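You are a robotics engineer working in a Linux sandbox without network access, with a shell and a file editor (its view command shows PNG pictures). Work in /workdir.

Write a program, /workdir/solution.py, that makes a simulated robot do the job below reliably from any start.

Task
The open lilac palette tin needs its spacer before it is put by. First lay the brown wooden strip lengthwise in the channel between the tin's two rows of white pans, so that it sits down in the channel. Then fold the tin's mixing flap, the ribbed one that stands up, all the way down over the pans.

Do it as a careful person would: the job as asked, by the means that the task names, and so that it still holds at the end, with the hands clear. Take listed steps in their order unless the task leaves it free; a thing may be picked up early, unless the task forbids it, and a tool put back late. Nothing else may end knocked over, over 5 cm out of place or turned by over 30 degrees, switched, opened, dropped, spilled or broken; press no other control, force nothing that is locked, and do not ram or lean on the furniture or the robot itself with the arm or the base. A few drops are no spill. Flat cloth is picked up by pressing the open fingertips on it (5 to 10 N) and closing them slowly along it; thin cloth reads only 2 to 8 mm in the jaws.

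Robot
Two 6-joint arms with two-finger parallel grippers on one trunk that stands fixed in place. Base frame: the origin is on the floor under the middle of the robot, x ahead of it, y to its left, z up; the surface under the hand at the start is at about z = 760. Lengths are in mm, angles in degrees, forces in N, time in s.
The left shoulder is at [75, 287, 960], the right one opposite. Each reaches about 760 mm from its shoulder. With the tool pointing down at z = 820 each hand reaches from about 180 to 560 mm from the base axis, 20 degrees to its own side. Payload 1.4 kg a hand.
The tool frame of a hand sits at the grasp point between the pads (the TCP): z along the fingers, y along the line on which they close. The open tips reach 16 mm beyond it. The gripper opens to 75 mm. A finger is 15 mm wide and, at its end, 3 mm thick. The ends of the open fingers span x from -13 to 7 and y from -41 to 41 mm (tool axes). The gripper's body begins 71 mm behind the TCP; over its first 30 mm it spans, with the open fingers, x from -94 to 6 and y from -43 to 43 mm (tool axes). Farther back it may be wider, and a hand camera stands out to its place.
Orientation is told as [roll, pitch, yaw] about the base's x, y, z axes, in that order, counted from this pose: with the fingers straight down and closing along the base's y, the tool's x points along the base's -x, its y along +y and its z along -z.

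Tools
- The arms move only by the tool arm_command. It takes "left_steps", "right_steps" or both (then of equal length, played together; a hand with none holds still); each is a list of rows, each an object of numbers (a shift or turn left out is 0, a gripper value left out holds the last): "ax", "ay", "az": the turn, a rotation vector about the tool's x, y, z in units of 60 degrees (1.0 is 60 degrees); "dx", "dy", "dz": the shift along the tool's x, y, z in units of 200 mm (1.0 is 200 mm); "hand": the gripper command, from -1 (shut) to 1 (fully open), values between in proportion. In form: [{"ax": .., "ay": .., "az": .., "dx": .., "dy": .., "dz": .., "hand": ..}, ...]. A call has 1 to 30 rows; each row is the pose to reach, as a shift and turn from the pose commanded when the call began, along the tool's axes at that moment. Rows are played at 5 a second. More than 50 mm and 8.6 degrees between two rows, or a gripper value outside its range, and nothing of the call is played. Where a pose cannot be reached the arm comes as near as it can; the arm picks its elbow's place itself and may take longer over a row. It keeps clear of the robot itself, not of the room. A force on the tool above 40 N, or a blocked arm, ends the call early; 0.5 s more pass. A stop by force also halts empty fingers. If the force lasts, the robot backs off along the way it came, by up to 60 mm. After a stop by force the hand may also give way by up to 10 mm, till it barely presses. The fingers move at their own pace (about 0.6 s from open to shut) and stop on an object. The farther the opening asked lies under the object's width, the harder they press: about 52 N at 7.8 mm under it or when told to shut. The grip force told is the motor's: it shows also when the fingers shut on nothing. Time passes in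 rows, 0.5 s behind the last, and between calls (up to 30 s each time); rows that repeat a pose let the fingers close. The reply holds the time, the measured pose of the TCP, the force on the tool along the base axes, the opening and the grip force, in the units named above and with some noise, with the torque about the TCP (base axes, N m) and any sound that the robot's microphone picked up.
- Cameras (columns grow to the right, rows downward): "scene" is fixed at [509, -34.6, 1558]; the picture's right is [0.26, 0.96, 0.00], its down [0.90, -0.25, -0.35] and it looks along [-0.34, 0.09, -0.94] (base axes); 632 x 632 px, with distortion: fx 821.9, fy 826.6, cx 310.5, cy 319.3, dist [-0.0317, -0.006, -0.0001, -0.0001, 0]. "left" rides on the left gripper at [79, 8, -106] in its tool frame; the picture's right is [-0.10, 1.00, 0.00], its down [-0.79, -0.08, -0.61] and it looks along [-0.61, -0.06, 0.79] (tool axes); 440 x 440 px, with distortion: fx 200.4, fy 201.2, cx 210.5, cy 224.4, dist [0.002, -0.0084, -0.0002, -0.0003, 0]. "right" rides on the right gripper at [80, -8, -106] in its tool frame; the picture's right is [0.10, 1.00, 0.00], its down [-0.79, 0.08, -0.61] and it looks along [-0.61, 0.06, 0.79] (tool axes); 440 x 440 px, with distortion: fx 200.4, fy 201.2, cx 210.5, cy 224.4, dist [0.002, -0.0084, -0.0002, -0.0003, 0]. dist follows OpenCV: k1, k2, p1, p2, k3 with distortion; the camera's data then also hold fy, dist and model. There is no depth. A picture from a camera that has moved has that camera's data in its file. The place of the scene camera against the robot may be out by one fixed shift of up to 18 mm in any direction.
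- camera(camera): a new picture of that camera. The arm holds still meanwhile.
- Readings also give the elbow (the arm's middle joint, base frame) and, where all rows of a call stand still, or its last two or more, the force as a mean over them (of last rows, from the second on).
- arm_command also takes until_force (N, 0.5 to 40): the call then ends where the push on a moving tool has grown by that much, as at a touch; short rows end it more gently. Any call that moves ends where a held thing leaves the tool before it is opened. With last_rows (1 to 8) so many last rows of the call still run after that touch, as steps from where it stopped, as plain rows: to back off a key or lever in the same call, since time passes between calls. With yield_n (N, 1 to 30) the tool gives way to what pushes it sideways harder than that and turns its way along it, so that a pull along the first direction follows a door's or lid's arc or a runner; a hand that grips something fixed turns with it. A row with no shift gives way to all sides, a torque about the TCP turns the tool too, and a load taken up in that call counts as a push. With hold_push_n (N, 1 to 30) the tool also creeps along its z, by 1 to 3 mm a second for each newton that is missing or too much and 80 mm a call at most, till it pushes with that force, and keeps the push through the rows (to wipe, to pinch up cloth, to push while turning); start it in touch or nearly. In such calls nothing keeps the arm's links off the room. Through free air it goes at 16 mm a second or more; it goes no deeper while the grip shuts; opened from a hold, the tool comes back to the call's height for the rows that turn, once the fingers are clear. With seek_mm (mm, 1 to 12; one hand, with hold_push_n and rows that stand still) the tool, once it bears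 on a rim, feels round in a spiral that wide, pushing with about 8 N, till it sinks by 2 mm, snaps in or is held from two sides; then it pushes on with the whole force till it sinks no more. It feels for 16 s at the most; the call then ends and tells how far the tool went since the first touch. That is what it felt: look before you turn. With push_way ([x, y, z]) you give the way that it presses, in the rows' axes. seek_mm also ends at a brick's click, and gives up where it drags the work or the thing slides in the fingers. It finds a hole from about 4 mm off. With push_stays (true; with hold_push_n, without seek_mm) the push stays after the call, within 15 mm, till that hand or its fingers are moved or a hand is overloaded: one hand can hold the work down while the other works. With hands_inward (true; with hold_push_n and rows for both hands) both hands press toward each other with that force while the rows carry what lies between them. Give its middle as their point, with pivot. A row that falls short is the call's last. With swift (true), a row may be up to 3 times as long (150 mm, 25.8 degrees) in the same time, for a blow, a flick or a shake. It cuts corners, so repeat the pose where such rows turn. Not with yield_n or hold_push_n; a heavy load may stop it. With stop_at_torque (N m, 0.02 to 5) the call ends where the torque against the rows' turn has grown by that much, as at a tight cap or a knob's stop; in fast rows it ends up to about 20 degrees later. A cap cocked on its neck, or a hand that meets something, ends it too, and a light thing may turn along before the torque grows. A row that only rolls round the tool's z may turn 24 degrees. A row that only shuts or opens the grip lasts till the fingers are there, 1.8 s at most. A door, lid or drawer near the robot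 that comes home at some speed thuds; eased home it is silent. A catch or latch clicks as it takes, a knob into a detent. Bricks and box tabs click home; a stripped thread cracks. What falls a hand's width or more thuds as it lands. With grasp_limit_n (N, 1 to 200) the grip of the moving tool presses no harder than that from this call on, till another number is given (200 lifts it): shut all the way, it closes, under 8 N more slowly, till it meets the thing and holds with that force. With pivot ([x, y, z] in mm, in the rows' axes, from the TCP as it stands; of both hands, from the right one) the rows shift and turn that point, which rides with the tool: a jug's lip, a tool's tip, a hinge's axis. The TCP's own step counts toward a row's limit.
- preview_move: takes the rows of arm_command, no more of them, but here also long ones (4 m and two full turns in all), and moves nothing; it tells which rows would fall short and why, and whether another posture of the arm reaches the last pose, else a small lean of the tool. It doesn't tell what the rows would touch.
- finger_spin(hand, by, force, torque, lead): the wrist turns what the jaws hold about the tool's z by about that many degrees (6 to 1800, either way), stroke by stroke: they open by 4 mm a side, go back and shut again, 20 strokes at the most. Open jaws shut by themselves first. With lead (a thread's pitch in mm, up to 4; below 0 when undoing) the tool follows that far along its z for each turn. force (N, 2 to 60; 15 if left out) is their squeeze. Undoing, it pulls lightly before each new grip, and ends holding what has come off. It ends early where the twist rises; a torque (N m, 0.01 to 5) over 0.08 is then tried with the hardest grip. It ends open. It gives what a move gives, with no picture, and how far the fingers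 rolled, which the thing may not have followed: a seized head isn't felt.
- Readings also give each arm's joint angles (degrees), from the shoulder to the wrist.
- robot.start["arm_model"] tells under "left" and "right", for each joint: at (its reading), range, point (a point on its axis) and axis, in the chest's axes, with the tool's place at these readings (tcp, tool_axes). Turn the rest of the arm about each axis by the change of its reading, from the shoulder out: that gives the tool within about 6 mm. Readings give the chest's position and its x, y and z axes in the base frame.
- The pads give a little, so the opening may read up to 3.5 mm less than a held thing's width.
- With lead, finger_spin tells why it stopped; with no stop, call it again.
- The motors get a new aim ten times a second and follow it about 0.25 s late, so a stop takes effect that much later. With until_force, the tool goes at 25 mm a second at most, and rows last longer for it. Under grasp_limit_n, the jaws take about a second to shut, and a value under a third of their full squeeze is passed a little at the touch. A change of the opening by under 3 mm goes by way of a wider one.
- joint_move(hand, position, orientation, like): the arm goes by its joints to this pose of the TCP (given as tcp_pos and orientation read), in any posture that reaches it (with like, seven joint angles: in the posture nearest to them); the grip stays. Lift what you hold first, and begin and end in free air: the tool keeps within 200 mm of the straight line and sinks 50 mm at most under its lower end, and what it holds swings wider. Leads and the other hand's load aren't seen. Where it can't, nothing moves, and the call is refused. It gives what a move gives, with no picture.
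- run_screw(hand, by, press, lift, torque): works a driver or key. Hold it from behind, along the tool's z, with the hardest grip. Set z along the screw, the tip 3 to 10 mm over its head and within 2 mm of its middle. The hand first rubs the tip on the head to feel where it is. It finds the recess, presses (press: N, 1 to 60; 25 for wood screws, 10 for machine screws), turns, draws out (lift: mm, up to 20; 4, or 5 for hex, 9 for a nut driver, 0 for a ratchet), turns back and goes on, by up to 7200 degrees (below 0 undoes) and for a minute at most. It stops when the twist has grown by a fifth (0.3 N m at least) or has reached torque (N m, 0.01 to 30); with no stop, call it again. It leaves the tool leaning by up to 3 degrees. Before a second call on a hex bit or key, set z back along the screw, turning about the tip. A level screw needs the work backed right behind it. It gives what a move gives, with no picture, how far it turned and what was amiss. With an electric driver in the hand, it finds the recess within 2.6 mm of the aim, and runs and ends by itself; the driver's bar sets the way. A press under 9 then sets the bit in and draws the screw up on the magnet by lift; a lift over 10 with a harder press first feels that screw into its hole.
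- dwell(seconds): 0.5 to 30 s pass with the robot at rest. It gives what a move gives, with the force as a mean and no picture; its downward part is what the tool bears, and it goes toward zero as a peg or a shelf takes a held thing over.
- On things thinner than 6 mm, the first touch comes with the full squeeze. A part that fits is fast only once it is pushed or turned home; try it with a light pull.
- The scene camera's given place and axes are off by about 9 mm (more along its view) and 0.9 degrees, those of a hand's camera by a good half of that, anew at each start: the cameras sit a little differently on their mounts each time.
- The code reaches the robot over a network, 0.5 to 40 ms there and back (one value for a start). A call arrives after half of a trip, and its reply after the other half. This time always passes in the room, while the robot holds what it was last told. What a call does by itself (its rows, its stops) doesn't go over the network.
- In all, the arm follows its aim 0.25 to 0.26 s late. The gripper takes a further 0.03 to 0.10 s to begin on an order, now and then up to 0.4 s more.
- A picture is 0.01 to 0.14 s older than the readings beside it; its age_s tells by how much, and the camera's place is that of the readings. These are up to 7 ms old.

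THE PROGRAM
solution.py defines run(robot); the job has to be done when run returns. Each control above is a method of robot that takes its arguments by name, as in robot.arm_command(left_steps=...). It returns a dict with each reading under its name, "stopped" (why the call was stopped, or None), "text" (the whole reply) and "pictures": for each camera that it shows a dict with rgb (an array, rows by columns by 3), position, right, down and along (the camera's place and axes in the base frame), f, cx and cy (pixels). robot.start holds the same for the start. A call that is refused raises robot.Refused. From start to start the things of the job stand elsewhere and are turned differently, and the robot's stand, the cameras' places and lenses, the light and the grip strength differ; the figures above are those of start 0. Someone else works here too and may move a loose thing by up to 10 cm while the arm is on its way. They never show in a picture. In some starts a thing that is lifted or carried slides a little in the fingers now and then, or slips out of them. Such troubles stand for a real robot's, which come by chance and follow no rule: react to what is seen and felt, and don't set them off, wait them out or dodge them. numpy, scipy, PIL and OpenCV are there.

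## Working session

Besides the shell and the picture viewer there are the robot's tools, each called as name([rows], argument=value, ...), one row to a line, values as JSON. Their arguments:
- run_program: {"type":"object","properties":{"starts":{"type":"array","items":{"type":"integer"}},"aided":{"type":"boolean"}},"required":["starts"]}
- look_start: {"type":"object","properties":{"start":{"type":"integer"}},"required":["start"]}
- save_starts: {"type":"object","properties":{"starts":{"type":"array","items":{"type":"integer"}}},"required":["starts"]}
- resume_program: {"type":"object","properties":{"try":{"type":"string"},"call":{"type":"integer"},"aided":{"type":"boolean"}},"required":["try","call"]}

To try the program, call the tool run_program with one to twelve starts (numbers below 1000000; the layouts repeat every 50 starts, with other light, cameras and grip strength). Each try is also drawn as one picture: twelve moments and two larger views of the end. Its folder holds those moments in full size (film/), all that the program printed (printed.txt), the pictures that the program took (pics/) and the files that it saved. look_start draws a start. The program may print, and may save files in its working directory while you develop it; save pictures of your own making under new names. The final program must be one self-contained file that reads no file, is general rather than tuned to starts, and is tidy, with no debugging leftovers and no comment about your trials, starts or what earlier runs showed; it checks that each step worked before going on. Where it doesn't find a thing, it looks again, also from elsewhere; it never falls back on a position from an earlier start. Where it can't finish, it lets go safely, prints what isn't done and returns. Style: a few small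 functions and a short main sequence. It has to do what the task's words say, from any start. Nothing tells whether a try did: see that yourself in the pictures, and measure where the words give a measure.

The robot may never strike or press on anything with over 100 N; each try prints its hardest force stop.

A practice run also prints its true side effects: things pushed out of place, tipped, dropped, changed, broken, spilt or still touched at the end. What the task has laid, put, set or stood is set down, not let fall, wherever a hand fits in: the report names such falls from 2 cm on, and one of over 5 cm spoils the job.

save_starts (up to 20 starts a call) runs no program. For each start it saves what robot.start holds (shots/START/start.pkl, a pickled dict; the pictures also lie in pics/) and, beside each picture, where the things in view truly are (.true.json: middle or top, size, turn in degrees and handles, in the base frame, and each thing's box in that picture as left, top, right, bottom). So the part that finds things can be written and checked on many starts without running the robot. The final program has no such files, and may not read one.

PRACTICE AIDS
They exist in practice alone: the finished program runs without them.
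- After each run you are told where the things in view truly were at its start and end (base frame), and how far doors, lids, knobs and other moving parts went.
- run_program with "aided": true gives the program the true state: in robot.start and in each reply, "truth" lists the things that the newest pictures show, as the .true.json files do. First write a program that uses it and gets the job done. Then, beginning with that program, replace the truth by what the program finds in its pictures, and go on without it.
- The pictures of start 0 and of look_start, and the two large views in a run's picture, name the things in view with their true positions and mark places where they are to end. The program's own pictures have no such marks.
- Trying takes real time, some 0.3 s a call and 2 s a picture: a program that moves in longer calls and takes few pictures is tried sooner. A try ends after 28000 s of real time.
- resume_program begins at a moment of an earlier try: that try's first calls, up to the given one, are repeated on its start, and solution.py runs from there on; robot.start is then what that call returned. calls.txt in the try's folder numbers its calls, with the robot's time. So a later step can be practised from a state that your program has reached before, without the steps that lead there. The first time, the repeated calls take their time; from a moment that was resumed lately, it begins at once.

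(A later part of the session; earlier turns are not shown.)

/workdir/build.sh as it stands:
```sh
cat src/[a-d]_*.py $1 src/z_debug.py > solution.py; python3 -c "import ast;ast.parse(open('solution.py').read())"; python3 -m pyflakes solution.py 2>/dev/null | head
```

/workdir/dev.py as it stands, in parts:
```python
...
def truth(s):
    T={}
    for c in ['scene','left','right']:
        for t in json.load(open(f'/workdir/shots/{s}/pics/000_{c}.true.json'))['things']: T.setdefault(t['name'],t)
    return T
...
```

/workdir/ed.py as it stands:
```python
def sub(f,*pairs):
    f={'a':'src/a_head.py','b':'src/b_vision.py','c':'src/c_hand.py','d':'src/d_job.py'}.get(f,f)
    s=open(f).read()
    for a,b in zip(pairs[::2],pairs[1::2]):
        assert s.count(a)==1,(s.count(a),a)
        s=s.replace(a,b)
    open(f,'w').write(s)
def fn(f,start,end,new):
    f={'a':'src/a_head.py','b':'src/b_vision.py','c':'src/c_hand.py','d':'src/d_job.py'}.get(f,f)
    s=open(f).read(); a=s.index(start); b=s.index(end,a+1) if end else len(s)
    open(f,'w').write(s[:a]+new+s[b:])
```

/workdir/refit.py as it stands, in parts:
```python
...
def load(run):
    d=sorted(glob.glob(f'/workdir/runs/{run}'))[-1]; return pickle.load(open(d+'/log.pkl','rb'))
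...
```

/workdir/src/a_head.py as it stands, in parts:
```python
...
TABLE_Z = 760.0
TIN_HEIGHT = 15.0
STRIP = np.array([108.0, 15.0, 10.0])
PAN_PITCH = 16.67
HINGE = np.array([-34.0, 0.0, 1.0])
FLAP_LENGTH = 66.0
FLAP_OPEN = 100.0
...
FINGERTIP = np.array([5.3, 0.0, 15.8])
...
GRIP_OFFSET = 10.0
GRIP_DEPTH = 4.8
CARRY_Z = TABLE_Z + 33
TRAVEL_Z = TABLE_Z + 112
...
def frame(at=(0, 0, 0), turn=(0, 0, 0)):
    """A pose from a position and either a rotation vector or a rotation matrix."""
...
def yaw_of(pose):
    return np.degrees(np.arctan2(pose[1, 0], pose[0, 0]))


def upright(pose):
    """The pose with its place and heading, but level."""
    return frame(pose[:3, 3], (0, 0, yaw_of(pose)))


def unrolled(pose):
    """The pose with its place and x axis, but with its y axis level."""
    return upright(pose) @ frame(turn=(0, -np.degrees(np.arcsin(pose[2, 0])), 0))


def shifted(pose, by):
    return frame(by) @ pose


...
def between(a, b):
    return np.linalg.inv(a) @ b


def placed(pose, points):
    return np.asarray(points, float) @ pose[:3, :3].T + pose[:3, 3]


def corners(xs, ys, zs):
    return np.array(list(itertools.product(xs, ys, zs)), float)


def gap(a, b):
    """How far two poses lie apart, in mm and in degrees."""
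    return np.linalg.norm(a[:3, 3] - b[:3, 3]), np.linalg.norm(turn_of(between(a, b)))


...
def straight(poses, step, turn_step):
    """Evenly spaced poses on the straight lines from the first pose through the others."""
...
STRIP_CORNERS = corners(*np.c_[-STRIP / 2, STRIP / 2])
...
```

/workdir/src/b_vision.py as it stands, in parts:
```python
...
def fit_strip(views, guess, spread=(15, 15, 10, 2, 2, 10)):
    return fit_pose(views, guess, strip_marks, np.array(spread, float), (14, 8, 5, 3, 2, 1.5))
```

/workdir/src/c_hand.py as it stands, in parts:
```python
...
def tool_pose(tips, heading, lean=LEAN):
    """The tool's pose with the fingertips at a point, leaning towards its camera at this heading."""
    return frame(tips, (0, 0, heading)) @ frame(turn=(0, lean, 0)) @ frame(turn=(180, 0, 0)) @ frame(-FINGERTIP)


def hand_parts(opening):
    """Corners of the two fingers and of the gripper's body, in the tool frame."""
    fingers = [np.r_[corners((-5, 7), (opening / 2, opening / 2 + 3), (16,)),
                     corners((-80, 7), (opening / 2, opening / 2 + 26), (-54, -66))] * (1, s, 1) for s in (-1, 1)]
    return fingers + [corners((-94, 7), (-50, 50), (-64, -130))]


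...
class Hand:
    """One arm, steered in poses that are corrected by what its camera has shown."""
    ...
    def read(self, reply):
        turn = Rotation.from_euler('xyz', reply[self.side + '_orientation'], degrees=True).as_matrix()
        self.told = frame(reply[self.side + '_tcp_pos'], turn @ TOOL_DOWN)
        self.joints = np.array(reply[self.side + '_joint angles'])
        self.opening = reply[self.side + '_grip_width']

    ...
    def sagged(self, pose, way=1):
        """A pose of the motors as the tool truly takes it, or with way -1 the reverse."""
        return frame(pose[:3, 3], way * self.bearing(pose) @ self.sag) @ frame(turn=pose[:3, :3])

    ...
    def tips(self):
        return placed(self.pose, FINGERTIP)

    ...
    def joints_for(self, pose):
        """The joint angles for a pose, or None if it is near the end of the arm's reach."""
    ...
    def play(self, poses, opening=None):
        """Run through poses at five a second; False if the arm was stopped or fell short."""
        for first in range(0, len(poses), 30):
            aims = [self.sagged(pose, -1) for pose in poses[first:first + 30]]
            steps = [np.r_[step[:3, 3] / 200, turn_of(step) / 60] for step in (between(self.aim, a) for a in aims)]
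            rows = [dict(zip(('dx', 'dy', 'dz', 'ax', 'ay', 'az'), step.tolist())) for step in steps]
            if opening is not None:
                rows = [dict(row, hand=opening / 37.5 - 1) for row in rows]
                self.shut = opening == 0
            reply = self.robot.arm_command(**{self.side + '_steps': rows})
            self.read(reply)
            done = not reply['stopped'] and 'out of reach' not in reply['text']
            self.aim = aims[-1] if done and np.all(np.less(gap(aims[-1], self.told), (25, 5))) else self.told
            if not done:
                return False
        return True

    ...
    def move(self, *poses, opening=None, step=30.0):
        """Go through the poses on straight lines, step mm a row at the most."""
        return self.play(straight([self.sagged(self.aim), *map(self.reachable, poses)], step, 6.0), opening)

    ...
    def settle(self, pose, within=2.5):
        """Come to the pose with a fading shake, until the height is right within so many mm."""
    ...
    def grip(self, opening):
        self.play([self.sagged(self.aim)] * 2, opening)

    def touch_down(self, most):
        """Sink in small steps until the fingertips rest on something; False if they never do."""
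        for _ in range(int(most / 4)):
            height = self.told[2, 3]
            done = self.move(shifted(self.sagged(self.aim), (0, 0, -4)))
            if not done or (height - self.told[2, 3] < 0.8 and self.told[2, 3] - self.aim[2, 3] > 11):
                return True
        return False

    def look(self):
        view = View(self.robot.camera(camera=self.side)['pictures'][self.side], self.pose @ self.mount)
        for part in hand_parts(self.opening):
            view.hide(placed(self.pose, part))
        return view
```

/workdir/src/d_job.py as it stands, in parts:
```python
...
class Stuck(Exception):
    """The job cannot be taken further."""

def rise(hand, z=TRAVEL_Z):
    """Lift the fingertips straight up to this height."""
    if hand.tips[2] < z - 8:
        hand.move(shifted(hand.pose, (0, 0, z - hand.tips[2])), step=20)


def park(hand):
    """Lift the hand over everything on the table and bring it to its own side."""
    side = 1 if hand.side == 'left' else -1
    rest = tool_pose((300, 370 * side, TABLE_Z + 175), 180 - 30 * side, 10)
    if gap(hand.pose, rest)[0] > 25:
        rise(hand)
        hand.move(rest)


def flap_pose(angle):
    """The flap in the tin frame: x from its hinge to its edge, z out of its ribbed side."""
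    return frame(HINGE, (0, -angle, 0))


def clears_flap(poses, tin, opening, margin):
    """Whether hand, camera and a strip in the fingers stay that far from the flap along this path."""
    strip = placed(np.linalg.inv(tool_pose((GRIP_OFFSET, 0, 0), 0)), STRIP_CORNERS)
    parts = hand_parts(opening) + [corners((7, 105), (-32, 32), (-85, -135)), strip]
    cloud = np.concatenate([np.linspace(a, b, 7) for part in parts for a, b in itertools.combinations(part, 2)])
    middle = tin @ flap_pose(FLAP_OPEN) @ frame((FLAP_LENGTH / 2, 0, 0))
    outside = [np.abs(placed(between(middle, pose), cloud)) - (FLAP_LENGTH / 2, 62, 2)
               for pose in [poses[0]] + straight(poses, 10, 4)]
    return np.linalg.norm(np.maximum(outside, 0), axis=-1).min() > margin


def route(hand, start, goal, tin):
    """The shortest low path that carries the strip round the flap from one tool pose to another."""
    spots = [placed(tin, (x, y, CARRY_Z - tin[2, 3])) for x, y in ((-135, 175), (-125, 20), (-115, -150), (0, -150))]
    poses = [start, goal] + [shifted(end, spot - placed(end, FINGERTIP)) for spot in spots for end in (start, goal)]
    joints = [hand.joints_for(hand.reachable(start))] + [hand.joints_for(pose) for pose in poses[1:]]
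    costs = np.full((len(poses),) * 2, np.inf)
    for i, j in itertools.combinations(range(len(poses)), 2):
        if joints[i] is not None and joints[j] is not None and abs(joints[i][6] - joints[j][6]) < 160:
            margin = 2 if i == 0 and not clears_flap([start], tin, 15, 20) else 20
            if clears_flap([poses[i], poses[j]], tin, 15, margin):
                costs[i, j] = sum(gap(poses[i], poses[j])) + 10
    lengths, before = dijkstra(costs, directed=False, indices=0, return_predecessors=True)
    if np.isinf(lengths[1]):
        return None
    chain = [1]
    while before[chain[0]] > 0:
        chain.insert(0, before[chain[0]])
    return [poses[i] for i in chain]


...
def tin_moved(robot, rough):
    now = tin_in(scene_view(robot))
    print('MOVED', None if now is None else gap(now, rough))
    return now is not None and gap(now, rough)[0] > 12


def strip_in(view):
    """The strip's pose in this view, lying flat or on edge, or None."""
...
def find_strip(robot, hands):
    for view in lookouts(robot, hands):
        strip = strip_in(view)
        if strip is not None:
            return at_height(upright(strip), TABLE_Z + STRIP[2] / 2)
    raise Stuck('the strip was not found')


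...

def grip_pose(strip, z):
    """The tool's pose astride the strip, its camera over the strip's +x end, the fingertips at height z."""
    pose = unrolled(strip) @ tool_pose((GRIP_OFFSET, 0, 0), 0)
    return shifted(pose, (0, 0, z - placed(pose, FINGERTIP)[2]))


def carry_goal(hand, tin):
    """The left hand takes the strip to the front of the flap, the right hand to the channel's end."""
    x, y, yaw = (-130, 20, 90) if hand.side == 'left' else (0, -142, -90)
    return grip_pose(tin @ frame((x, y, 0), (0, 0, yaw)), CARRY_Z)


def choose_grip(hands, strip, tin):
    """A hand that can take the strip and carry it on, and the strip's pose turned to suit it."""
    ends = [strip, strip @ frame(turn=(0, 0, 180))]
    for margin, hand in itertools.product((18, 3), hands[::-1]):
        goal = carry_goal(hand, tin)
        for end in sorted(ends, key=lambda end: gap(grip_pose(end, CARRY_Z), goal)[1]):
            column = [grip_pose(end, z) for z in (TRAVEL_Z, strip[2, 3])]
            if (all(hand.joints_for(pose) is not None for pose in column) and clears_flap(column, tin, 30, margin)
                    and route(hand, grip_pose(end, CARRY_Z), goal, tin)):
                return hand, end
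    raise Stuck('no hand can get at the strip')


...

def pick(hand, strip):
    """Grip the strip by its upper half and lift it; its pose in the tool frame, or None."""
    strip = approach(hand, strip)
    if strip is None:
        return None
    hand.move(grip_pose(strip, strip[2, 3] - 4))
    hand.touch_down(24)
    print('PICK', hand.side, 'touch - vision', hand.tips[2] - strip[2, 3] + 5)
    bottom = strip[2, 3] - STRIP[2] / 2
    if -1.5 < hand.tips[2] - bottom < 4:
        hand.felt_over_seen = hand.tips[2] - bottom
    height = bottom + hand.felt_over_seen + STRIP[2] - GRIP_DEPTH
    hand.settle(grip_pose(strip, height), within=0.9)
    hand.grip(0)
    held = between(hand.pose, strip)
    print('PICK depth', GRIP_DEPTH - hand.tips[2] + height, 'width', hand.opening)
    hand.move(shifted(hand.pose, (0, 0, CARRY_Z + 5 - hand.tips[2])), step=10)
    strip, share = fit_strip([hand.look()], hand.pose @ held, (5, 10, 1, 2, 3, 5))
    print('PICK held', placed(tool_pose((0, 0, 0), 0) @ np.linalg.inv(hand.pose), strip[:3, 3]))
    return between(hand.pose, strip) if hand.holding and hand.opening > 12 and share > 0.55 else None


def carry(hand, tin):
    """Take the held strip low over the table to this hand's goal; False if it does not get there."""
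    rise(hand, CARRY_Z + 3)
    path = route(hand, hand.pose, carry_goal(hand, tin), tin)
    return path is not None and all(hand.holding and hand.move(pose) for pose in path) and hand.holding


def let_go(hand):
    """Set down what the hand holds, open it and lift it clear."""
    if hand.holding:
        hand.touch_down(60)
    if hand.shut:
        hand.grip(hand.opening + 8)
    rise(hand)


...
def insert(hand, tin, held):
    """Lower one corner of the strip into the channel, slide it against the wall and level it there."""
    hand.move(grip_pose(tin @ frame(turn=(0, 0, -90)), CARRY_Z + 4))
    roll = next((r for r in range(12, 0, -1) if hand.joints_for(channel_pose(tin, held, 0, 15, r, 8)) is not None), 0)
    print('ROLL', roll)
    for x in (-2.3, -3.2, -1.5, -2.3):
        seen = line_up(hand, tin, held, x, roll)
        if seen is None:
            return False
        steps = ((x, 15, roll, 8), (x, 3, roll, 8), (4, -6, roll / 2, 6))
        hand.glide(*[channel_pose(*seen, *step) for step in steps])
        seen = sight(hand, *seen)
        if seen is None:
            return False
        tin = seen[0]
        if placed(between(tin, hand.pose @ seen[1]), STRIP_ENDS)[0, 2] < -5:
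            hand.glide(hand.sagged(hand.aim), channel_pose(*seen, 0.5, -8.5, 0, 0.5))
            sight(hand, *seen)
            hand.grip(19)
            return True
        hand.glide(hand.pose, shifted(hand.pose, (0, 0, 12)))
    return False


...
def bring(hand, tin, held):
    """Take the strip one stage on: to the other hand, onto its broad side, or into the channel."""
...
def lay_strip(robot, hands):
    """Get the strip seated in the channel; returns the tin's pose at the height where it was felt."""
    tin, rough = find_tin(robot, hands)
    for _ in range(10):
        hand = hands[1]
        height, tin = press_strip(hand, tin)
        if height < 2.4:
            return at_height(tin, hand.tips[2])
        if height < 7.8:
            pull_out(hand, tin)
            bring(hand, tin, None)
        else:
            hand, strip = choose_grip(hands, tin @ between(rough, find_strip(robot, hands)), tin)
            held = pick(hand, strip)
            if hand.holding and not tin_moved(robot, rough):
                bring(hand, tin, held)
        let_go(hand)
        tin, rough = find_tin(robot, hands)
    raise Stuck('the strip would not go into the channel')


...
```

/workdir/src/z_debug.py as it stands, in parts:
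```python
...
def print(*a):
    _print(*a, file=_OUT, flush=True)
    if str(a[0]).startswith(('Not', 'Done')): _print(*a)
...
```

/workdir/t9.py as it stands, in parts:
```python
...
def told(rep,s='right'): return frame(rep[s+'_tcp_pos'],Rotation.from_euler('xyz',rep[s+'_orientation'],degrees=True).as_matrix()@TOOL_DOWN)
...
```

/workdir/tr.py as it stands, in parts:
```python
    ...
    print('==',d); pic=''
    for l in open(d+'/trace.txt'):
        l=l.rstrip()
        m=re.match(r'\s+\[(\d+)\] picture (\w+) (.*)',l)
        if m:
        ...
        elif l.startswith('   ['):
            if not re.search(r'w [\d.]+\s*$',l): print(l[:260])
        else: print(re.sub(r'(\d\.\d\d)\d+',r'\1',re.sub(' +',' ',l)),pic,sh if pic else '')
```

```bash
cd /workdir && cp -r src src_017 && python3 - <<'E'
from ed import *
sub('a',"CARRY_Z = TABLE_Z + 33","CARRY_Z = TABLE_Z + 39",
 "TIN_HEIGHT = 15.0\n","TIN_HEIGHT = 15.0\nTIN_EXTENT = np.array([(-34.0, -63.0), (108.0, 63.0)])\n")
sub('c',"np.less(gap(aims[-1], self.told), (25, 5))","np.less(gap(aims[-1], self.told), (45, 9))")
fn('c',"    def touch_down","    def look",'''    def touch_down(self, most):
        """Sink in small steps until the fingertips rest on something; False if they never do."""
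        for _ in range(int(most / 4)):
            height = self.told[2, 3]
            done = self.move(shifted(self.sagged(self.aim), (0, 0, -4)))
            sunk, lag = height - self.told[2, 3], self.told[2, 3] - self.aim[2, 3]
            if not done or (sunk < 0.8 and lag > 11) or lag > 24:
                return True
        return False

''')
fn('d',"def rise","def park",'''def rise(hand, z=TRAVEL_Z):
    """Lift the fingertips straight up to this height."""
    goal = hand.pose
    for slack in (4, 7, 7):
        if hand.tips[2] < z - slack:
            goal = shifted(goal, (0, 0, z - hand.tips[2]))
            hand.move(goal, step=20)


''')
fn('d',"def clears_flap","def route",'''def flap_gap(poses, tin, opening, loaded=True):
    """How near the hand, its camera and, if loaded, the strip come to the flap along this path."""
    parts = hand_parts(opening) + [corners((7, 105), (-32, 32), (-85, -135))]
    if loaded:
        parts.append(placed(np.linalg.inv(tool_pose((GRIP_OFFSET, 0, 0), 0)), STRIP_CORNERS))
    cloud = np.concatenate([np.linspace(a, b, 7) for part in parts for a, b in itertools.combinations(part, 2)])
    middle = tin @ flap_pose(FLAP_OPEN) @ frame((FLAP_LENGTH / 2, 0, 0))
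    outside = [np.abs(placed(between(middle, pose), cloud)) - (FLAP_LENGTH / 2, 62, 2)
               for pose in [poses[0]] + straight(poses, 10, 4)]
    return np.linalg.norm(np.maximum(outside, 0), axis=-1).min()


def off_tin(point, tin):
    """The level way from the tin's outline out to a point; zero for a point over the tin."""
    local = placed(np.linalg.inv(tin), point)[:2]
    return tin[:3, :2] @ (local - np.clip(local, *TIN_EXTENT))


''')
sub('d',"""            margin = 2 if i == 0 and not clears_flap([start], tin, 15, 20) else 20
            if clears_flap([poses[i], poses[j]], tin, 15, margin):""",
"""            margin = 2 if i == 0 and flap_gap([start], tin, 15) < 20 else 20
            if flap_gap([poses[i], poses[j]], tin, 15) > margin:""")
fn('d',"def grip_pose","def carry_goal",'''def grip_pose(strip, z, roll=0):
    """The tool's pose on its way down to the strip, its camera over the +x end, the fingertips at height z."""
    pose = unrolled(strip) @ frame(turn=(roll, 0, 0)) @ tool_pose((GRIP_OFFSET, 0, 0), 0)
    aside = np.tan(np.radians(roll)) * (strip[2, 3] + STRIP[2] / 2 - z) * upright(strip)[:3, 1]
    return shifted(pose, aside + (0, 0, z - placed(pose, FINGERTIP)[2]))


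''')
fn('d',"def choose_grip","def pick",'''def both_ways(strip):
    return [strip, strip @ frame(turn=(0, 0, 180))]


def choose_grip(hands, strip, tin):
    """A hand that can take the strip and carry it on, and the strip's pose turned to suit it; or None."""
    beside = [np.linalg.norm(off_tin(placed(strip, (0, y, 0)), tin)) for y in (-20, 0, 20)]
    if beside[1] > 0 and min(beside) < 6:
        return None
    for hand in hands[::-1]:
        goal = carry_goal(hand, tin)
        for end in sorted(both_ways(strip), key=lambda end: gap(grip_pose(end, CARRY_Z), goal)[1]):
            column = [grip_pose(end, z) for z in (TRAVEL_Z, strip[2, 3])]
            if (all(hand.joints_for(pose) is not None for pose in column)
                    and flap_gap(column, tin, 30) > (14 if beside[1] > 0 else 2)
                    and route(hand, grip_pose(end, CARRY_Z), goal, tin)):
                return hand, end
    return None


def approach(hand, strip, opening, roll=0):
    """Bring the fingers down over the strip by sight; its exact pose, or None if it is not there."""
    hand.move(grip_pose(strip, TRAVEL_Z, roll), opening=opening)
    hand.move(grip_pose(strip, TABLE_Z + 60, roll))
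    seen = strip_in(hand.look())
    if seen is None:
        return None
    seen = max(both_ways(seen), key=lambda end: end[:3, 0] @ strip[:3, 0])
    if np.any(np.greater(gap(upright(seen), strip), (45, 15))):
        return None
    for above in (22, 7):
        hand.settle(grip_pose(seen, seen[2, 3] + above, roll))
        seen, share = fit_strip([hand.look()], seen)
        if share < 0.55:
            return None
    return unrolled(seen)


def draw_clear(hands, strip, tin):
    """Press the fingertips on a strip that cannot be gripped where it is, and draw it into the open."""
    out = off_tin(strip[:3, 3], tin)
    way = 60 * out / np.linalg.norm(out) if out.any() else 20 * tin[:3, 0]
    if np.linalg.norm(out) > 110:
        way = np.clip(placed(tin, (-130, 90, 0)) - strip[:3, 3], -60, 60) * (1, 1, 0)
    options = []
    for hand, end, roll in itertools.product(hands, both_ways(strip), (0, -15, 15, -30, 30)):
        path = [grip_pose(end, z, roll) for z in (TRAVEL_Z, strip[2, 3] + STRIP[2] / 2)]
        path.append(shifted(path[-1], way))
        if all(hand.joints_for(pose) is not None for pose in path):
            options.append((min(flap_gap(path, tin, 5, loaded=False), 20) - abs(roll) / 10, hand, end, roll))
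    if not options:
        raise Stuck('no hand can get at the strip')
    _, hand, end, roll = max(options, key=lambda option: option[0])
    print('DRAG', hand.side, roll, way, _)
    if approach(hand, end, 5, roll) is not None and hand.touch_down(24):
        hand.move(shifted(hand.sagged(hand.aim), way), step=5)
    rise(hand)


''')
sub('d',"strip = approach(hand, strip)\n","strip = approach(hand, strip, 34)\n",
"    hand.move(shifted(hand.pose, (0, 0, CARRY_Z + 5 - hand.tips[2])), step=10)\n","    rise(hand, hand.tips[2] + 30)\n",
"    rise(hand, CARRY_Z + 3)\n","    rise(hand, CARRY_Z)\n",
"""        hand.grip(hand.opening + 8)
    rise(hand)""","""        ease = max(hand.told[2, 3] - hand.aim[2, 3] - 6, 0)
        hand.move(shifted(hand.sagged(hand.aim), (0, 0, ease)))
        hand.grip(hand.opening + 8)
    rise(hand)""",
"hand.move(grip_pose(tin @ frame(turn=(0, 0, -90)), CARRY_Z + 4))","hand.move(grip_pose(tin @ frame(turn=(0, 0, -90)), max(CARRY_Z, tin[2, 3] + 24)))",
"height < 2.4","height < 3","range(10):\n        hand = hands[1]","range(14):\n        hand = hands[1]",
"""            hand, strip = choose_grip(hands, tin @ between(rough, find_strip(robot, hands)), tin)
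            held = pick(hand, strip)
            if hand.holding and not tin_moved(robot, rough):
                bring(hand, tin, held)
        let_go(hand)
""","""            strip = tin @ between(rough, find_strip(robot, hands))
            choice = choose_grip(hands, strip, tin)
            if choice is None:
                draw_clear(hands, strip, tin)
            else:
                hand = choice[0]
                held = pick(*choice)
                if hand.holding and not tin_moved(robot, rough):
                    bring(hand, tin, held)
        let_go(hand)
""")
E
sh build.sh; cat t8.py; cat dev.py
```

```text
from dev import *
class R: pass
r=R(); r.start=pickle.load(open('shots/0/start.pkl','rb')); hands=Hand(r,'left'),Hand(r,'right')
out=[]
for s in range(40):
    T=truth(s); b=T['wooden strip']; tin=frame(np.array(T['pan rack channel']['top'])+[0,0,10]); t=time.time()
    try:
        h,e=choose_grip(hands,frame(b['centre'],(0,0,b['yaw'])),tin); o=h.side[0]+str(len(route(h,grip_pose(e,CARRY_Z),carry_goal(h,tin),tin)))
        if h.side=='left':
            g=carry_goal(h,tin); st=at_height(upright(g@np.linalg.inv(tool_pose((GRIP_OFFSET,0,0),0))),765)
            h,e=choose_grip(hands,st,tin); o+=h.side[0]+str(len(route(h,grip_pose(e,CARRY_Z),carry_goal(h,tin),tin)))
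    except Stuck: o='STUCK'
    out.append(f'{s}:{o}({time.time()-t:.0f}s)')
print(' '.join(out))
H=hands[1]; held=np.linalg.inv(tool_pose((GRIP_OFFSET,0,0),0))
for sy in (-3,0,4):
    H.sag=np.array([-1,sy,0.])
    print(sy,[(t,next((r for r in range(12,0,-1) if H.joints_for(channel_pose(frame((*t,775)),held,0,13,r,8)) is not None),0)) for t in ((509,-5),(509,-55),(459,-5),(509,-105))])
import pickle, json, sys, time, glob
import numpy as np, cv2
np.set_printoptions(precision=2,suppress=True,linewidth=220)
exec(''.join(open(f).read() for f in sorted(glob.glob('/workdir/src/[a-y]_*.py'))))
def truth(s):
    T={}
    for c in ['scene','left','right']:
        for t in json.load(open(f'/workdir/shots/{s}/pics/000_{c}.true.json'))['things']: T.setdefault(t['name'],t)
    return T
def draw(pic,view,items,S=3,crop=None):
    im=cv2.resize(np.ascontiguousarray(pic['rgb'][...,::-1]),None,fx=S,fy=S,interpolation=cv2.INTER_CUBIC)
    cl=cv2.resize(view.clear,None,fx=S,fy=S)
    im[cl<0.5,0]=np.clip(im[cl<0.5,0].astype(int)+50,0,255)
    for pose,mk,col in items:
        if pose is None: continue
        for u in view.pixels(placed(pose,mk(view,pose,1.5)[0])): cv2.circle(im,tuple(np.round((u+.5)*S-.5).astype(int).tolist()),1,col,-1)
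    if crop: im=im[crop[1]*S:crop[3]*S,crop[0]*S:crop[2]*S]
    return im
def sheet(ims,cols,out='/workdir/tmp/a.png'):
    ims=list(ims)
    while len(ims)%cols: ims.append(np.zeros_like(ims[0]))
    cv2.imwrite(out,np.vstack([np.hstack(ims[i:i+cols]) for i in range(0,len(ims),cols)]))
```

```bash
cd /workdir && nproc && cat > t9.py <<'E'
from dev import *
from multiprocessing import Pool
import builtins
class R: pass
r=R(); r.start=pickle.load(open('shots/0/start.pkl','rb')); hands=Hand(r,'left'),Hand(r,'right')
class Got(Exception): pass
def approach(hand,end,o,roll=0): raise Got(f'drag {hand.side[0]} {roll}')
last=[None]
def print(*a): last[0]=a
def one(k):
    g=np.random.default_rng(k); T=truth(k%40); b=T['wooden strip']; tin=frame(np.array(T['pan rack channel']['top'])+[0,0,10])
    while True:
        a=g.uniform(0,6.28); d=g.uniform(40,100)*np.array([np.cos(a),np.sin(a),0])
        st=frame(b['centre']+d,(0,0,b['yaw']+g.uniform(-4,4))) if k%3 else frame(tin[:3,3]+(-125,20,-10)+d,(0,0,90+g.uniform(-6,6)))
        if min(np.linalg.norm(off_tin(p,tin)) for p in placed(st,corners(np.linspace(-54,54,9),(-7.5,7.5),[0])))>2: break
    try:
        c=choose_grip(hands,st,tin)
        if c is not None: return 'grip '+c[0].side[0],None
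        draw_clear(hands,st,tin)
    except Got as e: return str(e)[:6],(str(e),tin[:2,3],between(tin,st)[:2,3].round(),round(yaw_of(st)),round(last[0][-1],1))
    except Stuck: return 'stuck',(tin[:2,3],between(tin,st)[:2,3].round(),round(yaw_of(st)))
from collections import Counter
res=Pool(4).map(one,range(240))
builtins.print(Counter(a for a,_ in res))
for a,b in res:
    if b: builtins.print(a,*b)
E
OMP_NUM_THREADS=1 timeout 550 python3 t9.py
```

```text
2
DRAG left 0 [-29.16  52.44   0.  ] 20.0
DRAG left -15 [-60.   0.   0.] 18.5
DRAG left 0 [-52.47  29.1    0.  ] 20.0
DRAG left 30 [-56.01  21.52   0.  ] 17.0
DRAG right 30 [-60.   0.   0.] 10.11084557872532
DRAG left -30 [-60.   0.   0.] 7.441150075543353
DRAG left 15 [ 0. 60.  0.] 18.5
DRAG left -15 [-60.   0.   0.] 18.5
DRAG left 0 [-36.35  47.74   0.  ] 17.95620541197875
DRAG right 30 [-60.   0.   0.] 9.12764008932739
DRAG right 30 [-60.   0.   0.] 14.280214837334334
DRAG left -15 [-60.   0.   0.] 17.973936358650906
DRAG right 30 [-60.   0.   0.] 8.520370259925915
DRAG left 0 [-58.44  13.61   0.  ] 20.0
DRAG right 15 [-60.   0.   0.] 18.5multiprocessing.pool.RemoteTraceback: 
"""
Traceback (most recent call last):
  File "/workdir/t9.py", line 19, in one
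    draw_clear(hands,st,tin)
    ~~~~~~~~~~^^^^^^^^^^^^^^
  File "<string>", line 694, in draw_clear
  File "<string>", line 662, in approach
  File "<string>", line 435, in move
  File "<string>", line 420, in play
AttributeError: 'R' object has no attribute 'arm_command'
"""

The above exception was the direct cause of the following exception:

Traceback (most recent call last):
  File "/workdir/t9.py", line 23, in <module>
    res=Pool(4).map(one,range(240))
AttributeError: 'R' object has no attribute 'arm_command'
```

```bash
cd /workdir && python3 - <<'E'
s=open('t9.py').read()
s=s.replace("class R: pass","import dev\nclass R: pass").replace("def one(k):","dev.approach=approach; dev.print=print\ndef one(k):").replace("Pool(4)","Pool(2)").replace("range(240)","range(180)")
open('t9.py','w').write(s)
E
OMP_NUM_THREADS=1 timeout 550 python3 t9.py 2>&1 | sed 's/  */ /g'
```

```text
Counter({'grip r': 89, 'grip l': 61, 'drag l': 26, 'drag r': 4})
drag l drag l -15 [ 459. -105.] [-78. 48.] 94 18.5
drag l drag l 15 [459. -55.] [-63. 100.] -31 18.5
drag l drag l -30 [459. -55.] [-86. -22.] 91 17.0
drag l drag l 15 [509. -55.] [-63. 93.] 161 18.5
drag l drag l 0 [409. -55.] [-64. 117.] 98 20.0
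drag l drag l 0 [ 409. -105.] [-98. 78.] 95 20.0
drag l drag l 15 [409. -55.] [-76. 85.] -150 18.5
drag l drag l 30 [409. -55.] [-81. 81.] 175 17.0
drag l drag l 0 [459. -55.] [-97. 104.] 127 20.0
drag l drag l -30 [509. -55.] [-70. -1.] 87 17.0
drag l drag l 15 [ 509. -105.] [-89. 79.] 26 18.5
drag r drag r 30 [ 409. -105.] [-53. -18.] 85 10.1
drag l drag l -15 [409. -55.] [-104. -14.] 87 18.5
drag l drag l 0 [ 409. -105.] [-63. 101.] 101 18.0
drag r drag r 30 [509. -55.] [-53. 13.] 90 9.1
drag l drag l 15 [409. -55.] [-41. 91.] 16 18.1
drag l drag l -15 [459. -55.] [-85. 83.] 94 18.5
drag r drag r 15 [459. -55.] [-77. -41.] 85 18.5
drag l drag l 0 [459. -55.] [-96. 61.] 90 20.0
drag l drag l -30 [ 459. -105.] [-90. -15.] 91 17.0
drag l drag l -15 [409. -55.] [-99. -15.] 87 18.5
drag l drag l -30 [409. -55.] [-83. 78.] -47 17.0
drag l drag l -30 [509. -55.] [-78. 14.] 85 17.0
drag l drag l -15 [509. -5.] [-70. 89.] 93 17.5
drag r drag r 30 [459. -5.] [-58. -9.] 85 14.3
drag l drag l -15 [ 409. -105.] [-99. 51.] 85 18.5
drag l drag l -15 [ 459. -105.] [-98. -49.] 88 18.5
drag l drag l -15 [459. -55.] [-76. 44.] 92 18.5
drag l drag l 0 [459. -55.] [-96. 97.] 130 20.0
drag l drag l -30 [509. -55.] [-57. 71.] 91 16.8
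```

```bash
cd /workdir && cat > sm.py <<'E'
"""sm.py run : one compact line of events per start"""
import sys,glob,re
for d in sorted(glob.glob('runs/'+sys.argv[1]+'*'),key=lambda d:int(d.split('start')[1].split('_')[0])):
    o=[];tr='';t=''
    for l in open(d+'/trace.txt'):
        l=l.rstrip(); w=l.split()
        m=re.match(r'\s+\[(\d+)\] picture (\w+) (.*)',l)
        if m:
            c=m[1]; x=re.findall(r'\(\[([^\]]*)\], ([-\d.]+), (\S+), None\)',m[3])
            tr=(x[0][0]+' y'+x[0][1]).replace('.0','').replace(',','') if x else ''
        elif l.startswith('      fit'):
            if float(w[-1])<0.62 : o.append(f'<{c}:{w[1][:3]} {w[-1]}>')
        elif l.startswith('   ['):
            t=w[2]
            if not re.search(r'w [\d.]+\s*$',l): o.append('{'+w[0]+re.sub(r".* w [\d.]+\s+",'',l)[:90]+'}')
        elif l.startswith('PICK held'): o.append(f'held@{c}'+re.sub(r'\s+',' ',l[9:])+'('+tr+')')
        elif l.startswith('PICK depth'): o.append('d%.1f w%s'%(float(w[2]),w[4]))
        elif l.startswith('PICK'): o.append('PICK %s %.1f'%(w[1][0],float(w[-1])))
        elif l.startswith('SIGHT'):
            v=list(map(float,re.findall(r'-?\d+\.\d*',l.split('tips')[0]))); o.append('s(%.1f,%.1f)'%(v[0],v[2]))
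        elif l.startswith('TOP'):
            v=list(map(float,re.findall(r'-?\d+\.\d*',l))); o.append('TOP@%s x%.0f %.1f sv%.0f'%(c,v[0],v[2]-v[3],v[6]))
        elif l.startswith('WOOD'):
            if float(w[1])>0: o.append('WOOD %.2f'%float(w[1]))
        elif l.startswith(('MOVED','SETTLED','cpu')): pass
        else: o.append(re.sub(r'(\d\.\d)\d+',r'\1',re.sub(r'\s+',' ',l))[:(5 if l.startswith('Done') else 150)])
    print(d[9:],f'[{t}s]',' '.join(o))
E
python3 sm.py 017
```

```text
start1 [138.9s] <13:str 0.00> PICK r 1.6 d4.7 w13.8 held@36 [-10.1 -0.5 -2. ](291 118 787 y-124) ROLL 12 s(-2.9,20.3) s(-4.3,4.8) s(-2.0,8.3) s(-0.3,-6.0) s(0.1,-5.4) WOOD 1.00 TOP@66 x4 1.2 sv4 {[71]['heard: thud']} FLAP 2.6 wood 0.0 lilac 0.8 Done:
start2 [119.5s] PICK r 1.8 d4.3 w13.8 held@23 [-10.2 -0.2 -3. ](321 121 780 y-18) ROLL 12 s(1.3,15.0) s(-4.0,5.5) s(-2.5,8.4) s(-0.4,-7.1) s(0.0,-6.8) WOOD 1.00 TOP@54 x4 0.7 sv8 {[59]['heard: thud']} FLAP 2.1 wood 0.0 lilac 0.6 Done:
start3 [89.3s] PICK l 1.7 d4.7 w13.6 held@23 [-11.1 0.7 -2.5](366 85 788 y148) <54:str 0.00> Not done: the strip is not laid and the flap is not folded (no hand can get at the strip).
start4 [174.8s] PICK l 0.8 d4.4 w13.9 held@23 [-10. 0. -1.4](303 111 793 y-51) PICK r 1.6 d4.7 w13.8 held@60 [-10. -1.1 -2. ](279 -18 785 y-93) ROLL 12 s(1.9,13.2) s(-2.7,8.1) s(-1.3,7.5) s(-2.7,7.2) s(-1.6,-7.0) s(-0.9,-6.4) WOOD 1.00 TOP@92 x6 0.5 sv6 {[98]['heard: thud']} FLAP 2.8 wood 0.0 lilac 0.6 Done:
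start5 [198.7s] PICK l 1.8 d4.5 w13.9 held@23 [-10.2 0.6 -2.9](361 130 786 y-32) {[41]stopped in row 1 (left hand): the force on the tool passed its limit at 40 N (the readings} {[42]['stops so far: 1, the hardest at 40 N']} {[43]['stops so far: 1, the hardest at 40 N']} {[44]['stops so far: 1, the hardest at 40 N']} {[46]['stops so far: 1, the hardest at 40 N']} {[49]['stops so far: 1, the hardest at 40 N']} {[51]['stops so far: 1, the hardest at 40 N']} {[52]['stops so far: 1, the hardest at 40 N']} {[54]['stops so far: 1, the hardest at 40 N']} <55:str 0.00> {[56]['stops so far: 1, the hardest at 40 N']} {[57]['stops so far: 1, the hardest at 40 N']} {[59]['stops so far: 1, the hardest at 40 N']} {[62]['stops so far: 1, the hardest at 40 N']} {[64]['stops so far: 1, the hardest at 40 N']} {[65]['stops so far: 1, the hardest at 40 N']} {[67]['stops so far: 1, the hardest at 40 N']} {[69]['stops so far: 1, the hardest at 40 N']} {[71]['stops so far: 1, the hardest at 40 N']} {[72]['stops so far: 1, the hardest at 40 N']} {[73]['stops so far: 1, the hardest at 40 N']} {[74]['stops so far: 1, the hardest at 40 N']} PICK r 2.1 {[75]['stops so far: 1, the hardest at 40 N']} {[76]['stops so far: 1, the hardest at 40 N']} d4.1 w13.7 {[77]['stops so far: 1, the hardest at 40 N']} held@78 [-10.1 -0.6 -2.7](278 -54 790 y-96) {[80]['stops so far: 1, the hardest at 40 N']} {[81]['stops so far: 1, the hardest at 40 N']} {[82]['stops so far: 1, the hardest at 40 N']} ROLL 12 s(-2.1,17.0) {[84]['stops so far: 1, the hardest at 40 N']} s(-0.6,4.0) {[86]['stops so far: 1, the hardest at 40 N']} s(-3.6,5.0) {[88]['stops so far: 1, the hardest at 40 N']} s(-1.6,9.1) {[90]['stops so far: 1, the hardest at 40 N']} s(-0.6,-6.7) {[92]['stops so far: 1, the hardest at 40 N']} s(-0.4,-6.0) {[94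]['stops so far: 1, the hardest at 40 N']} {[95]['stops so far: 1, the hardest at 40 N']} {[96]['stops so far: 1, the hardest at 40 N']} {[97]['stops so far: 1, the hardest at 40 N']} {[99]['stops so far: 1, the hardest at 40 N']} WOOD 1.00 {[102]['stops so far: 1, the hardest at 40 N']} {[103]['stops so far: 1, the hardest at 40 N']} {[104]['stops so far: 1, the hardest at 40 N']} {[105]['stops so far: 1, the hardest at 40 N']} {[106]['stops so far: 1, the hardest at 40 N']} {[107]['stops so far: 1, the hardest at 40 N']} {[108]['stops so far: 1, the hardest at 40 N']} {[109]['stops so far: 1, the hardest at 40 N']} {[110]['stops so far: 1, the hardest at 40 N']} TOP@111 x1 0.4 sv6 {[112]['stops so far: 1, the hardest at 40 N']} {[113]['stops so far: 1, the hardest at 40 N']} {[114]['stops so far: 1, the hardest at 40 N']} {[115]['stops so far: 1, the hardest at 40 N']} {[116]['stops so far: 1, the hardest at 40 N']} {[117]['heard: thud', 'stops so far: 1, the hardest at 40 N']} {[118]['stops so far: 1, the hardest at 40 N']} {[119]['stops so far: 1, the hardest at 40 N']} {[120]['stops so far: 1, the hardest at 40 N']} {[121]['stops so far: 1, the hardest at 40 N']} FLAP 2.4 wood 0.0 lilac 0.8 Done: {[123]['stops so far: 1, the hardest at 40 N']}
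start6 [179.8s] PICK r 1.3 d5.3 w13.8 held@38 [-9.6 -0.6 -1. ](362 189 768 y51) ROLL 12 s(0.3,11.5) s(-5.5,8.3) s(-2.1,7.1) s(1.1,-1.8) s(-1.6,6.6) s(-4.3,9.3) s(-3.7,8.7) s(-0.4,-6.7) s(0.0,-4.9) WOOD 1.00 TOP@78 x2 1.9 sv9 {[85]['heard: thud']} FLAP 2.1 wood 0.0 lilac 0.8 Done:
```

run_program(starts=[3,7,8,9], aided=true)

```text
start 3: the program ran to its end; ended at 181 s after 111 calls; force stops 0; side effects: none; picture: runs/018_start3/film.png
truly, at the start (base frame, mm): wooden strip middle [370.0, 84.0, 765.0], turned 149.0 degrees; pan rack channel top [459.0, -105.0, 765.0], turned -90.0 degrees; mixing flap middle [419.0, -105.0, 809.0], turned to 100.0 degrees (shut 0.0, open 184.0); half pan middle [440.0, -155.0, 770.0], turned -90.0 degrees; half pan middle [440.0, -138.0, 770.0], turned -90.0 degrees; half pan middle [440.0, -122.0, 770.0], turned -90.0 degrees; half pan middle [440.0, -105.0, 770.0], turned -90.0 degrees; half pan middle [440.0, -88.0, 770.0], turned -90.0 degrees; half pan middle [440.0, -72.0, 770.0], turned -90.0 degrees; palette tin middle [459.0, -105.0, 769.0], turned -90.0 degrees; pan rack middle [459.0, -105.0, 768.0], turned -90.0 degrees; half pan middle [440.0, -55.0, 770.0], turned -90.0 degrees; half pan middle [477.0, -155.0, 770.0], turned -90.0 degrees; half pan middle [477.0, -138.0, 770.0], turned -90.0 degrees; half pan middle [477.0, -122.0, 770.0], turned -90.0 degrees; half pan middle [477.0, -105.0, 770.0], turned -90.0 degrees
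truly, at the end (base frame, mm): wooden strip middle [459.0, -107.0, 770.0], turned 91.0 degrees; pan rack channel top [460.0, -106.0, 765.0], turned -89.0 degrees; mixing flap middle [460.0, -105.0, 777.0], turned to -0.0 degrees (shut 0.0, open 184.0); steel ruler middle [460.0, 440.0, 761.0], turned -89.0 degrees; pencil middle [505.0, 419.0, 763.0], turned -93.0 degrees; eraser middle [515.0, 570.0, 766.0], turned -65.0 degrees; watercolour paper sheet middle [595.0, 400.0, 760.0]; paint tube middle [602.0, -383.0, 769.0], turned -89.0 degrees; paint tube middle [600.0, -324.0, 769.0], turned -87.0 degrees; paint tube middle [607.0, -408.0, 769.0], turned -86.0 degrees; paint tube middle [602.0, -439.0, 769.0], turned -91.0 degrees; palette tin middle [459.0, -105.0, 769.0], turned -90.0 degrees; paint tube middle [603.0, -463.0, 769.0], turned -86.0 degrees; paint tube middle [612.0, -487.0, 769.0], turned -78.0 degrees; tube cap middle [641.0, -460.0, 774.0], turned -86.0 degrees; palette lid middle [530.0, -105.0, 769.0], turned to 180.0 degrees (shut 0.0, open 180.0)
truly, parts that move: mixing flap turns from 0 (shut) to 184 (open) degrees: 100 at the start, -0 to 100.1 on the way, -0 at the end; palette lid turns from 0 (shut) to 180 (open) degrees: 180 at the start, 180 to 180 on the way, 180 at the end; pan rack spring tab turns from -5 (shut) to 12 (open) degrees: -1.3 at the start, -1.3 to -1.3 on the way, -1.3 at the end; pan rack spring tab turns from -5 (shut) to 12 (open) degrees: -1.3 at the start, -1.3 to -1.3 on the way, -1.3 at the end; pan rack spring tab turns from -5 (shut) to 12 (open) degrees: -1.3 at the start, -1.3 to -1.3 on the way, -1.3 at the end; pan rack spring tab turns from -5 (shut) to 12 (open) degrees: -1.3 at the start, -1.3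 to -1.3 on the way, -1.3 at the end; pan rack spring tab turns from -5 (shut) to 12 (open) degrees: -1.3 at the start, -1.3 to -1.3 on the way, -1.3 at the end; pan rack spring tab turns from -5 (shut) to 12 (open) degrees: -1.3 at the start, -1.3 to -1.3 on the way, -1.3 at the end
Done: the strip lies in the channel and the flap is down.

start 7: the program ran to its end; ended at 115 s after 66 calls; force stops 0; side effects: none; picture: runs/018_start7/film.png
truly, at the start (base frame, mm): wooden strip middle [333.0, 111.0, 765.0], turned 175.0 degrees; pan rack channel top [409.0, -55.0, 765.0], turned -90.0 degrees; mixing flap middle [369.0, -55.0, 809.0], turned to 100.0 degrees (shut 0.0, open 184.0); half pan middle [390.0, -105.0, 770.0], turned -90.0 degrees; half pan middle [390.0, -72.0, 770.0], turned -90.0 degrees; half pan middle [390.0, -55.0, 770.0], turned -90.0 degrees; half pan middle [427.0, -105.0, 770.0], turned -90.0 degrees; half pan middle [390.0, -38.0, 770.0], turned -90.0 degrees; half pan middle [427.0, -88.0, 770.0], turned -90.0 degrees; palette tin middle [409.0, -55.0, 769.0], turned -90.0 degrees; pan rack middle [409.0, -55.0, 768.0], turned -90.0 degrees; half pan middle [427.0, -72.0, 770.0], turned -90.0 degrees; half pan middle [390.0, -22.0, 770.0], turned -90.0 degrees; half pan middle [427.0, -55.0, 770.0], turned -90.0 degrees; half pan middle [390.0, -5.0, 770.0], turned -90.0 degrees; half pan middle [427.0, -38.0, 770.0], turned -90.0 degrees
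truly, at the end (base frame, mm): wooden strip middle [410.0, -55.0, 770.0], turned -89.0 degrees; pan rack channel top [410.0, -55.0, 765.0], turned -89.0 degrees; mixing flap middle [413.0, -54.0, 777.0], turned to -0.0 degrees (shut 0.0, open 184.0); steel ruler middle [410.0, 490.0, 761.0], turned -89.0 degrees; pencil middle [455.0, 469.0, 763.0], turned -93.0 degrees; paint tube middle [552.0, -389.0, 769.0], turned -91.0 degrees; paint tube middle [552.0, -333.0, 769.0], turned -89.0 degrees; paint tube middle [557.0, -358.0, 769.0], turned -86.0 degrees; paint tube middle [553.0, -413.0, 769.0], turned -86.0 degrees; paint tube middle [554.0, -306.0, 769.0], turned -90.0 degrees; paint tube middle [550.0, -274.0, 769.0], turned -87.0 degrees; watercolour paper sheet middle [545.0, 450.0, 760.0]; paint tube middle [562.0, -437.0, 769.0], turned -78.0 degrees; tube cap middle [591.0, -389.0, 774.0], turned -91.0 degrees; tube cap middle [590.0, -332.0, 774.0], turned -89.0 degrees; half pan middle [429.0, -104.0, 770.0], turned -89.0 degrees
truly, parts that move: mixing flap turns from 0 (shut) to 184 (open) degrees: 100 at the start, -0 to 100.3 on the way, -0 at the end; palette lid turns from 0 (shut) to 180 (open) degrees: 180 at the start, 180 to 180 on the way, 180 at the end; pan rack spring tab turns from -5 (shut) to 12 (open) degrees: -1.3 at the start, -1.3 to -1.3 on the way, -1.3 at the end; pan rack spring tab turns from -5 (shut) to 12 (open) degrees: -1.3 at the start, -1.3 to -1.3 on the way, -1.3 at the end; pan rack spring tab turns from -5 (shut) to 12 (open) degrees: -1.3 at the start, -1.3 to -1.3 on the way, -1.3 at the end; pan rack spring tab turns from -5 (shut) to 12 (open) degrees: 0.2 at the start, -1.3 to 0.2 on the way, -1.3 at the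 end; pan rack spring tab turns from -5 (shut) to 12 (open) degrees: -1.3 at the start, -1.3 to -1.3 on the way, -1.3 at the end; pan rack spring tab turns from -5 (shut) to 12 (open) degrees: -1.3 at the start, -1.4 to -1.3 on the way, -1.4 at the end
Done: the strip lies in the channel and the flap is down.

start 8: the program ran to its end; ended at 164 s after 107 calls; force stops 0; side effects: none; picture: runs/018_start8/film.png
truly, at the start (base frame, mm): wooden strip middle [401.0, 70.0, 766.0], turned -52.0 degrees; pan rack channel top [459.0, -105.0, 765.0], turned -90.0 degrees; mixing flap middle [419.0, -105.0, 809.0], turned to 100.0 degrees (shut 0.0, open 184.0); pan rack spring tab middle [430.0, -122.0, 769.0], turned to -1.3 degrees (shut -5.0, open 12.0); half pan middle [440.0, -122.0, 770.0], turned -90.0 degrees; pan rack spring tab middle [430.0, -105.0, 769.0], turned to -1.3 degrees (shut -5.0, open 12.0); half pan middle [440.0, -105.0, 770.0], turned -90.0 degrees; pan rack spring tab middle [430.0, -88.0, 769.0], turned to -1.3 degrees (shut -5.0, open 12.0); half pan middle [477.0, -155.0, 770.0], turned -90.0 degrees; half pan middle [440.0, -88.0, 770.0], turned -90.0 degrees; half pan middle [477.0, -138.0, 770.0], turned -90.0 degrees; pan rack spring tab middle [430.0, -72.0, 769.0], turned to -1.3 degrees (shut -5.0, open 12.0); palette tin middle [459.0, -105.0, 769.0], turned -90.0 degrees; pan rack middle [459.0, -105.0, 768.0], turned -90.0 degrees; half pan middle [477.0, -122.0, 770.0], turned -90.0 degrees; half pan middle [440.0, -72.0, 770.0], turned -90.0 degrees
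truly, at the end (base frame, mm): wooden strip middle [461.0, -106.0, 770.0], turned -90.0 degrees; pan rack channel top [461.0, -106.0, 765.0], turned -90.0 degrees; mixing flap middle [461.0, -105.0, 777.0], turned to -0.0 degrees (shut 0.0, open 184.0); steel ruler middle [460.0, 440.0, 761.0], turned -89.0 degrees; pencil middle [505.0, 419.0, 763.0], turned -93.0 degrees; eraser middle [515.0, 570.0, 766.0], turned -65.0 degrees; paint tube middle [602.0, -383.0, 769.0], turned -89.0 degrees; watercolour paper sheet middle [595.0, 400.0, 760.0]; paint tube middle [604.0, -356.0, 769.0], turned -90.0 degrees; paint tube middle [607.0, -408.0, 769.0], turned -86.0 degrees; palette tin middle [461.0, -105.0, 769.0], turned -90.0 degrees; paint tube middle [602.0, -439.0, 769.0], turned -91.0 degrees; paint tube middle [603.0, -463.0, 769.0], turned -86.0 degrees; paint tube middle [612.0, -487.0, 769.0], turned -78.0 degrees; tube cap middle [641.0, -460.0, 774.0], turned -86.0 degrees; palette lid middle [531.0, -105.0, 769.0], turned to 180.0 degrees (shut 0.0, open 180.0)
truly, parts that move: mixing flap turns from 0 (shut) to 184 (open) degrees: 100 at the start, -0 to 100.2 on the way, -0 at the end; pan rack spring tab turns from -5 (shut) to 12 (open) degrees: -1.3 at the start, -1.3 to -1.3 on the way, -1.3 at the end; pan rack spring tab turns from -5 (shut) to 12 (open) degrees: -1.3 at the start, -1.3 to -1.3 on the way, -1.3 at the end; pan rack spring tab turns from -5 (shut) to 12 (open) degrees: -1.3 at the start, -1.3 to -1.3 on the way, -1.3 at the end; pan rack spring tab turns from -5 (shut) to 12 (open) degrees: -1.3 at the start, -1.3 to -1.3 on the way, -1.3 at the end; pan rack spring tab turns from -5 (shut) to 12 (open) degrees: -1.3 at the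 start, -1.3 to -1.3 on the way, -1.3 at the end; pan rack spring tab turns from -5 (shut) to 12 (open) degrees: -1.3 at the start, -1.3 to -1.3 on the way, -1.3 at the end; pan rack spring tab turns from -5 (shut) to 12 (open) degrees: -1.3 at the start, -1.3 to -1.3 on the way, -1.3 at the end
Done: the strip lies in the channel and the flap is down.

start 9: the program ran to its end; ended at 121 s after 70 calls; force stops 0; side effects: none; picture: runs/018_start9/film.png
truly, at the start (base frame, mm): wooden strip middle [382.0, 110.0, 765.0], turned -5.0 degrees; pan rack channel top [459.0, -55.0, 765.0], turned -90.0 degrees; mixing flap middle [419.0, -55.0, 809.0], turned to 100.0 degrees (shut 0.0, open 184.0); pan rack spring tab middle [430.0, -72.0, 769.0], turned to -1.3 degrees (shut -5.0, open 12.0); half pan middle [440.0, -105.0, 770.0], turned -90.0 degrees; half pan middle [440.0, -88.0, 770.0], turned -90.0 degrees; pan rack spring tab middle [430.0, -55.0, 769.0], turned to -1.3 degrees (shut -5.0, open 12.0); half pan middle [440.0, -72.0, 770.0], turned -90.0 degrees; half pan middle [440.0, -55.0, 770.0], turned -90.0 degrees; pan rack spring tab middle [430.0, -38.0, 769.0], turned to -1.3 degrees (shut -5.0, open 12.0); half pan middle [440.0, -38.0, 770.0], turned -90.0 degrees; pan rack spring tab middle [430.0, -22.0, 769.0], turned to -1.3 degrees (shut -5.0, open 12.0); half pan middle [440.0, -22.0, 770.0], turned -90.0 degrees; half pan middle [477.0, -105.0, 770.0], turned -90.0 degrees; palette tin middle [459.0, -55.0, 769.0], turned -90.0 degrees; pan rack middle [459.0, -55.0, 768.0], turned -90.0 degrees
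truly, at the end (base frame, mm): wooden strip middle [460.0, -61.0, 770.0], turned 91.0 degrees; pan rack channel top [460.0, -56.0, 765.0], turned -90.0 degrees; mixing flap middle [462.0, -55.0, 777.0], turned to -0.0 degrees (shut 0.0, open 184.0); steel ruler middle [460.0, 490.0, 761.0], turned -89.0 degrees; pencil middle [505.0, 469.0, 763.0], turned -93.0 degrees; paint tube middle [602.0, -333.0, 769.0], turned -89.0 degrees; paint tube middle [602.0, -389.0, 769.0], turned -91.0 degrees; paint tube middle [603.0, -413.0, 769.0], turned -86.0 degrees; paint tube middle [607.0, -358.0, 769.0], turned -86.0 degrees; paint tube middle [604.0, -306.0, 769.0], turned -90.0 degrees; paint tube middle [600.0, -274.0, 769.0], turned -87.0 degrees; half pan middle [478.0, -106.0, 770.0], turned -90.0 degrees; watercolour paper sheet middle [595.0, 450.0, 760.0]; paint tube middle [612.0, -437.0, 769.0], turned -78.0 degrees; half pan middle [478.0, -89.0, 770.0], turned -90.0 degrees; eraser middle [515.0, 620.0, 766.0], turned -65.0 degrees
truly, parts that move: mixing flap turns from 0 (shut) to 184 (open) degrees: 100 at the start, -0 to 100.2 on the way, -0 at the end; pan rack spring tab turns from -5 (shut) to 12 (open) degrees: -1.3 at the start, -1.3 to -1.3 on the way, -1.3 at the end; pan rack spring tab turns from -5 (shut) to 12 (open) degrees: -1.3 at the start, -1.3 to -1.3 on the way, -1.3 at the end; pan rack spring tab turns from -5 (shut) to 12 (open) degrees: -1.3 at the start, -1.3 to -1.3 on the way, -1.3 at the end; pan rack spring tab turns from -5 (shut) to 12 (open) degrees: -1.3 at the start, -1.3 to -1.3 on the way, -1.3 at the end; pan rack spring tab turns from -5 (shut) to 12 (open) degrees: -1.3 at the start, -1.3 to -1.3 on the way, -1.3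 at the end; pan rack spring tab turns from -5 (shut) to 12 (open) degrees: -1.3 at the start, -1.3 to -1.3 on the way, -1.3 at the end; pan rack spring tab turns from -5 (shut) to 12 (open) degrees: -1.3 at the start, -1.3 to -1.3 on the way, -1.3 at the end
Done: the strip lies in the channel and the flap is down.
```

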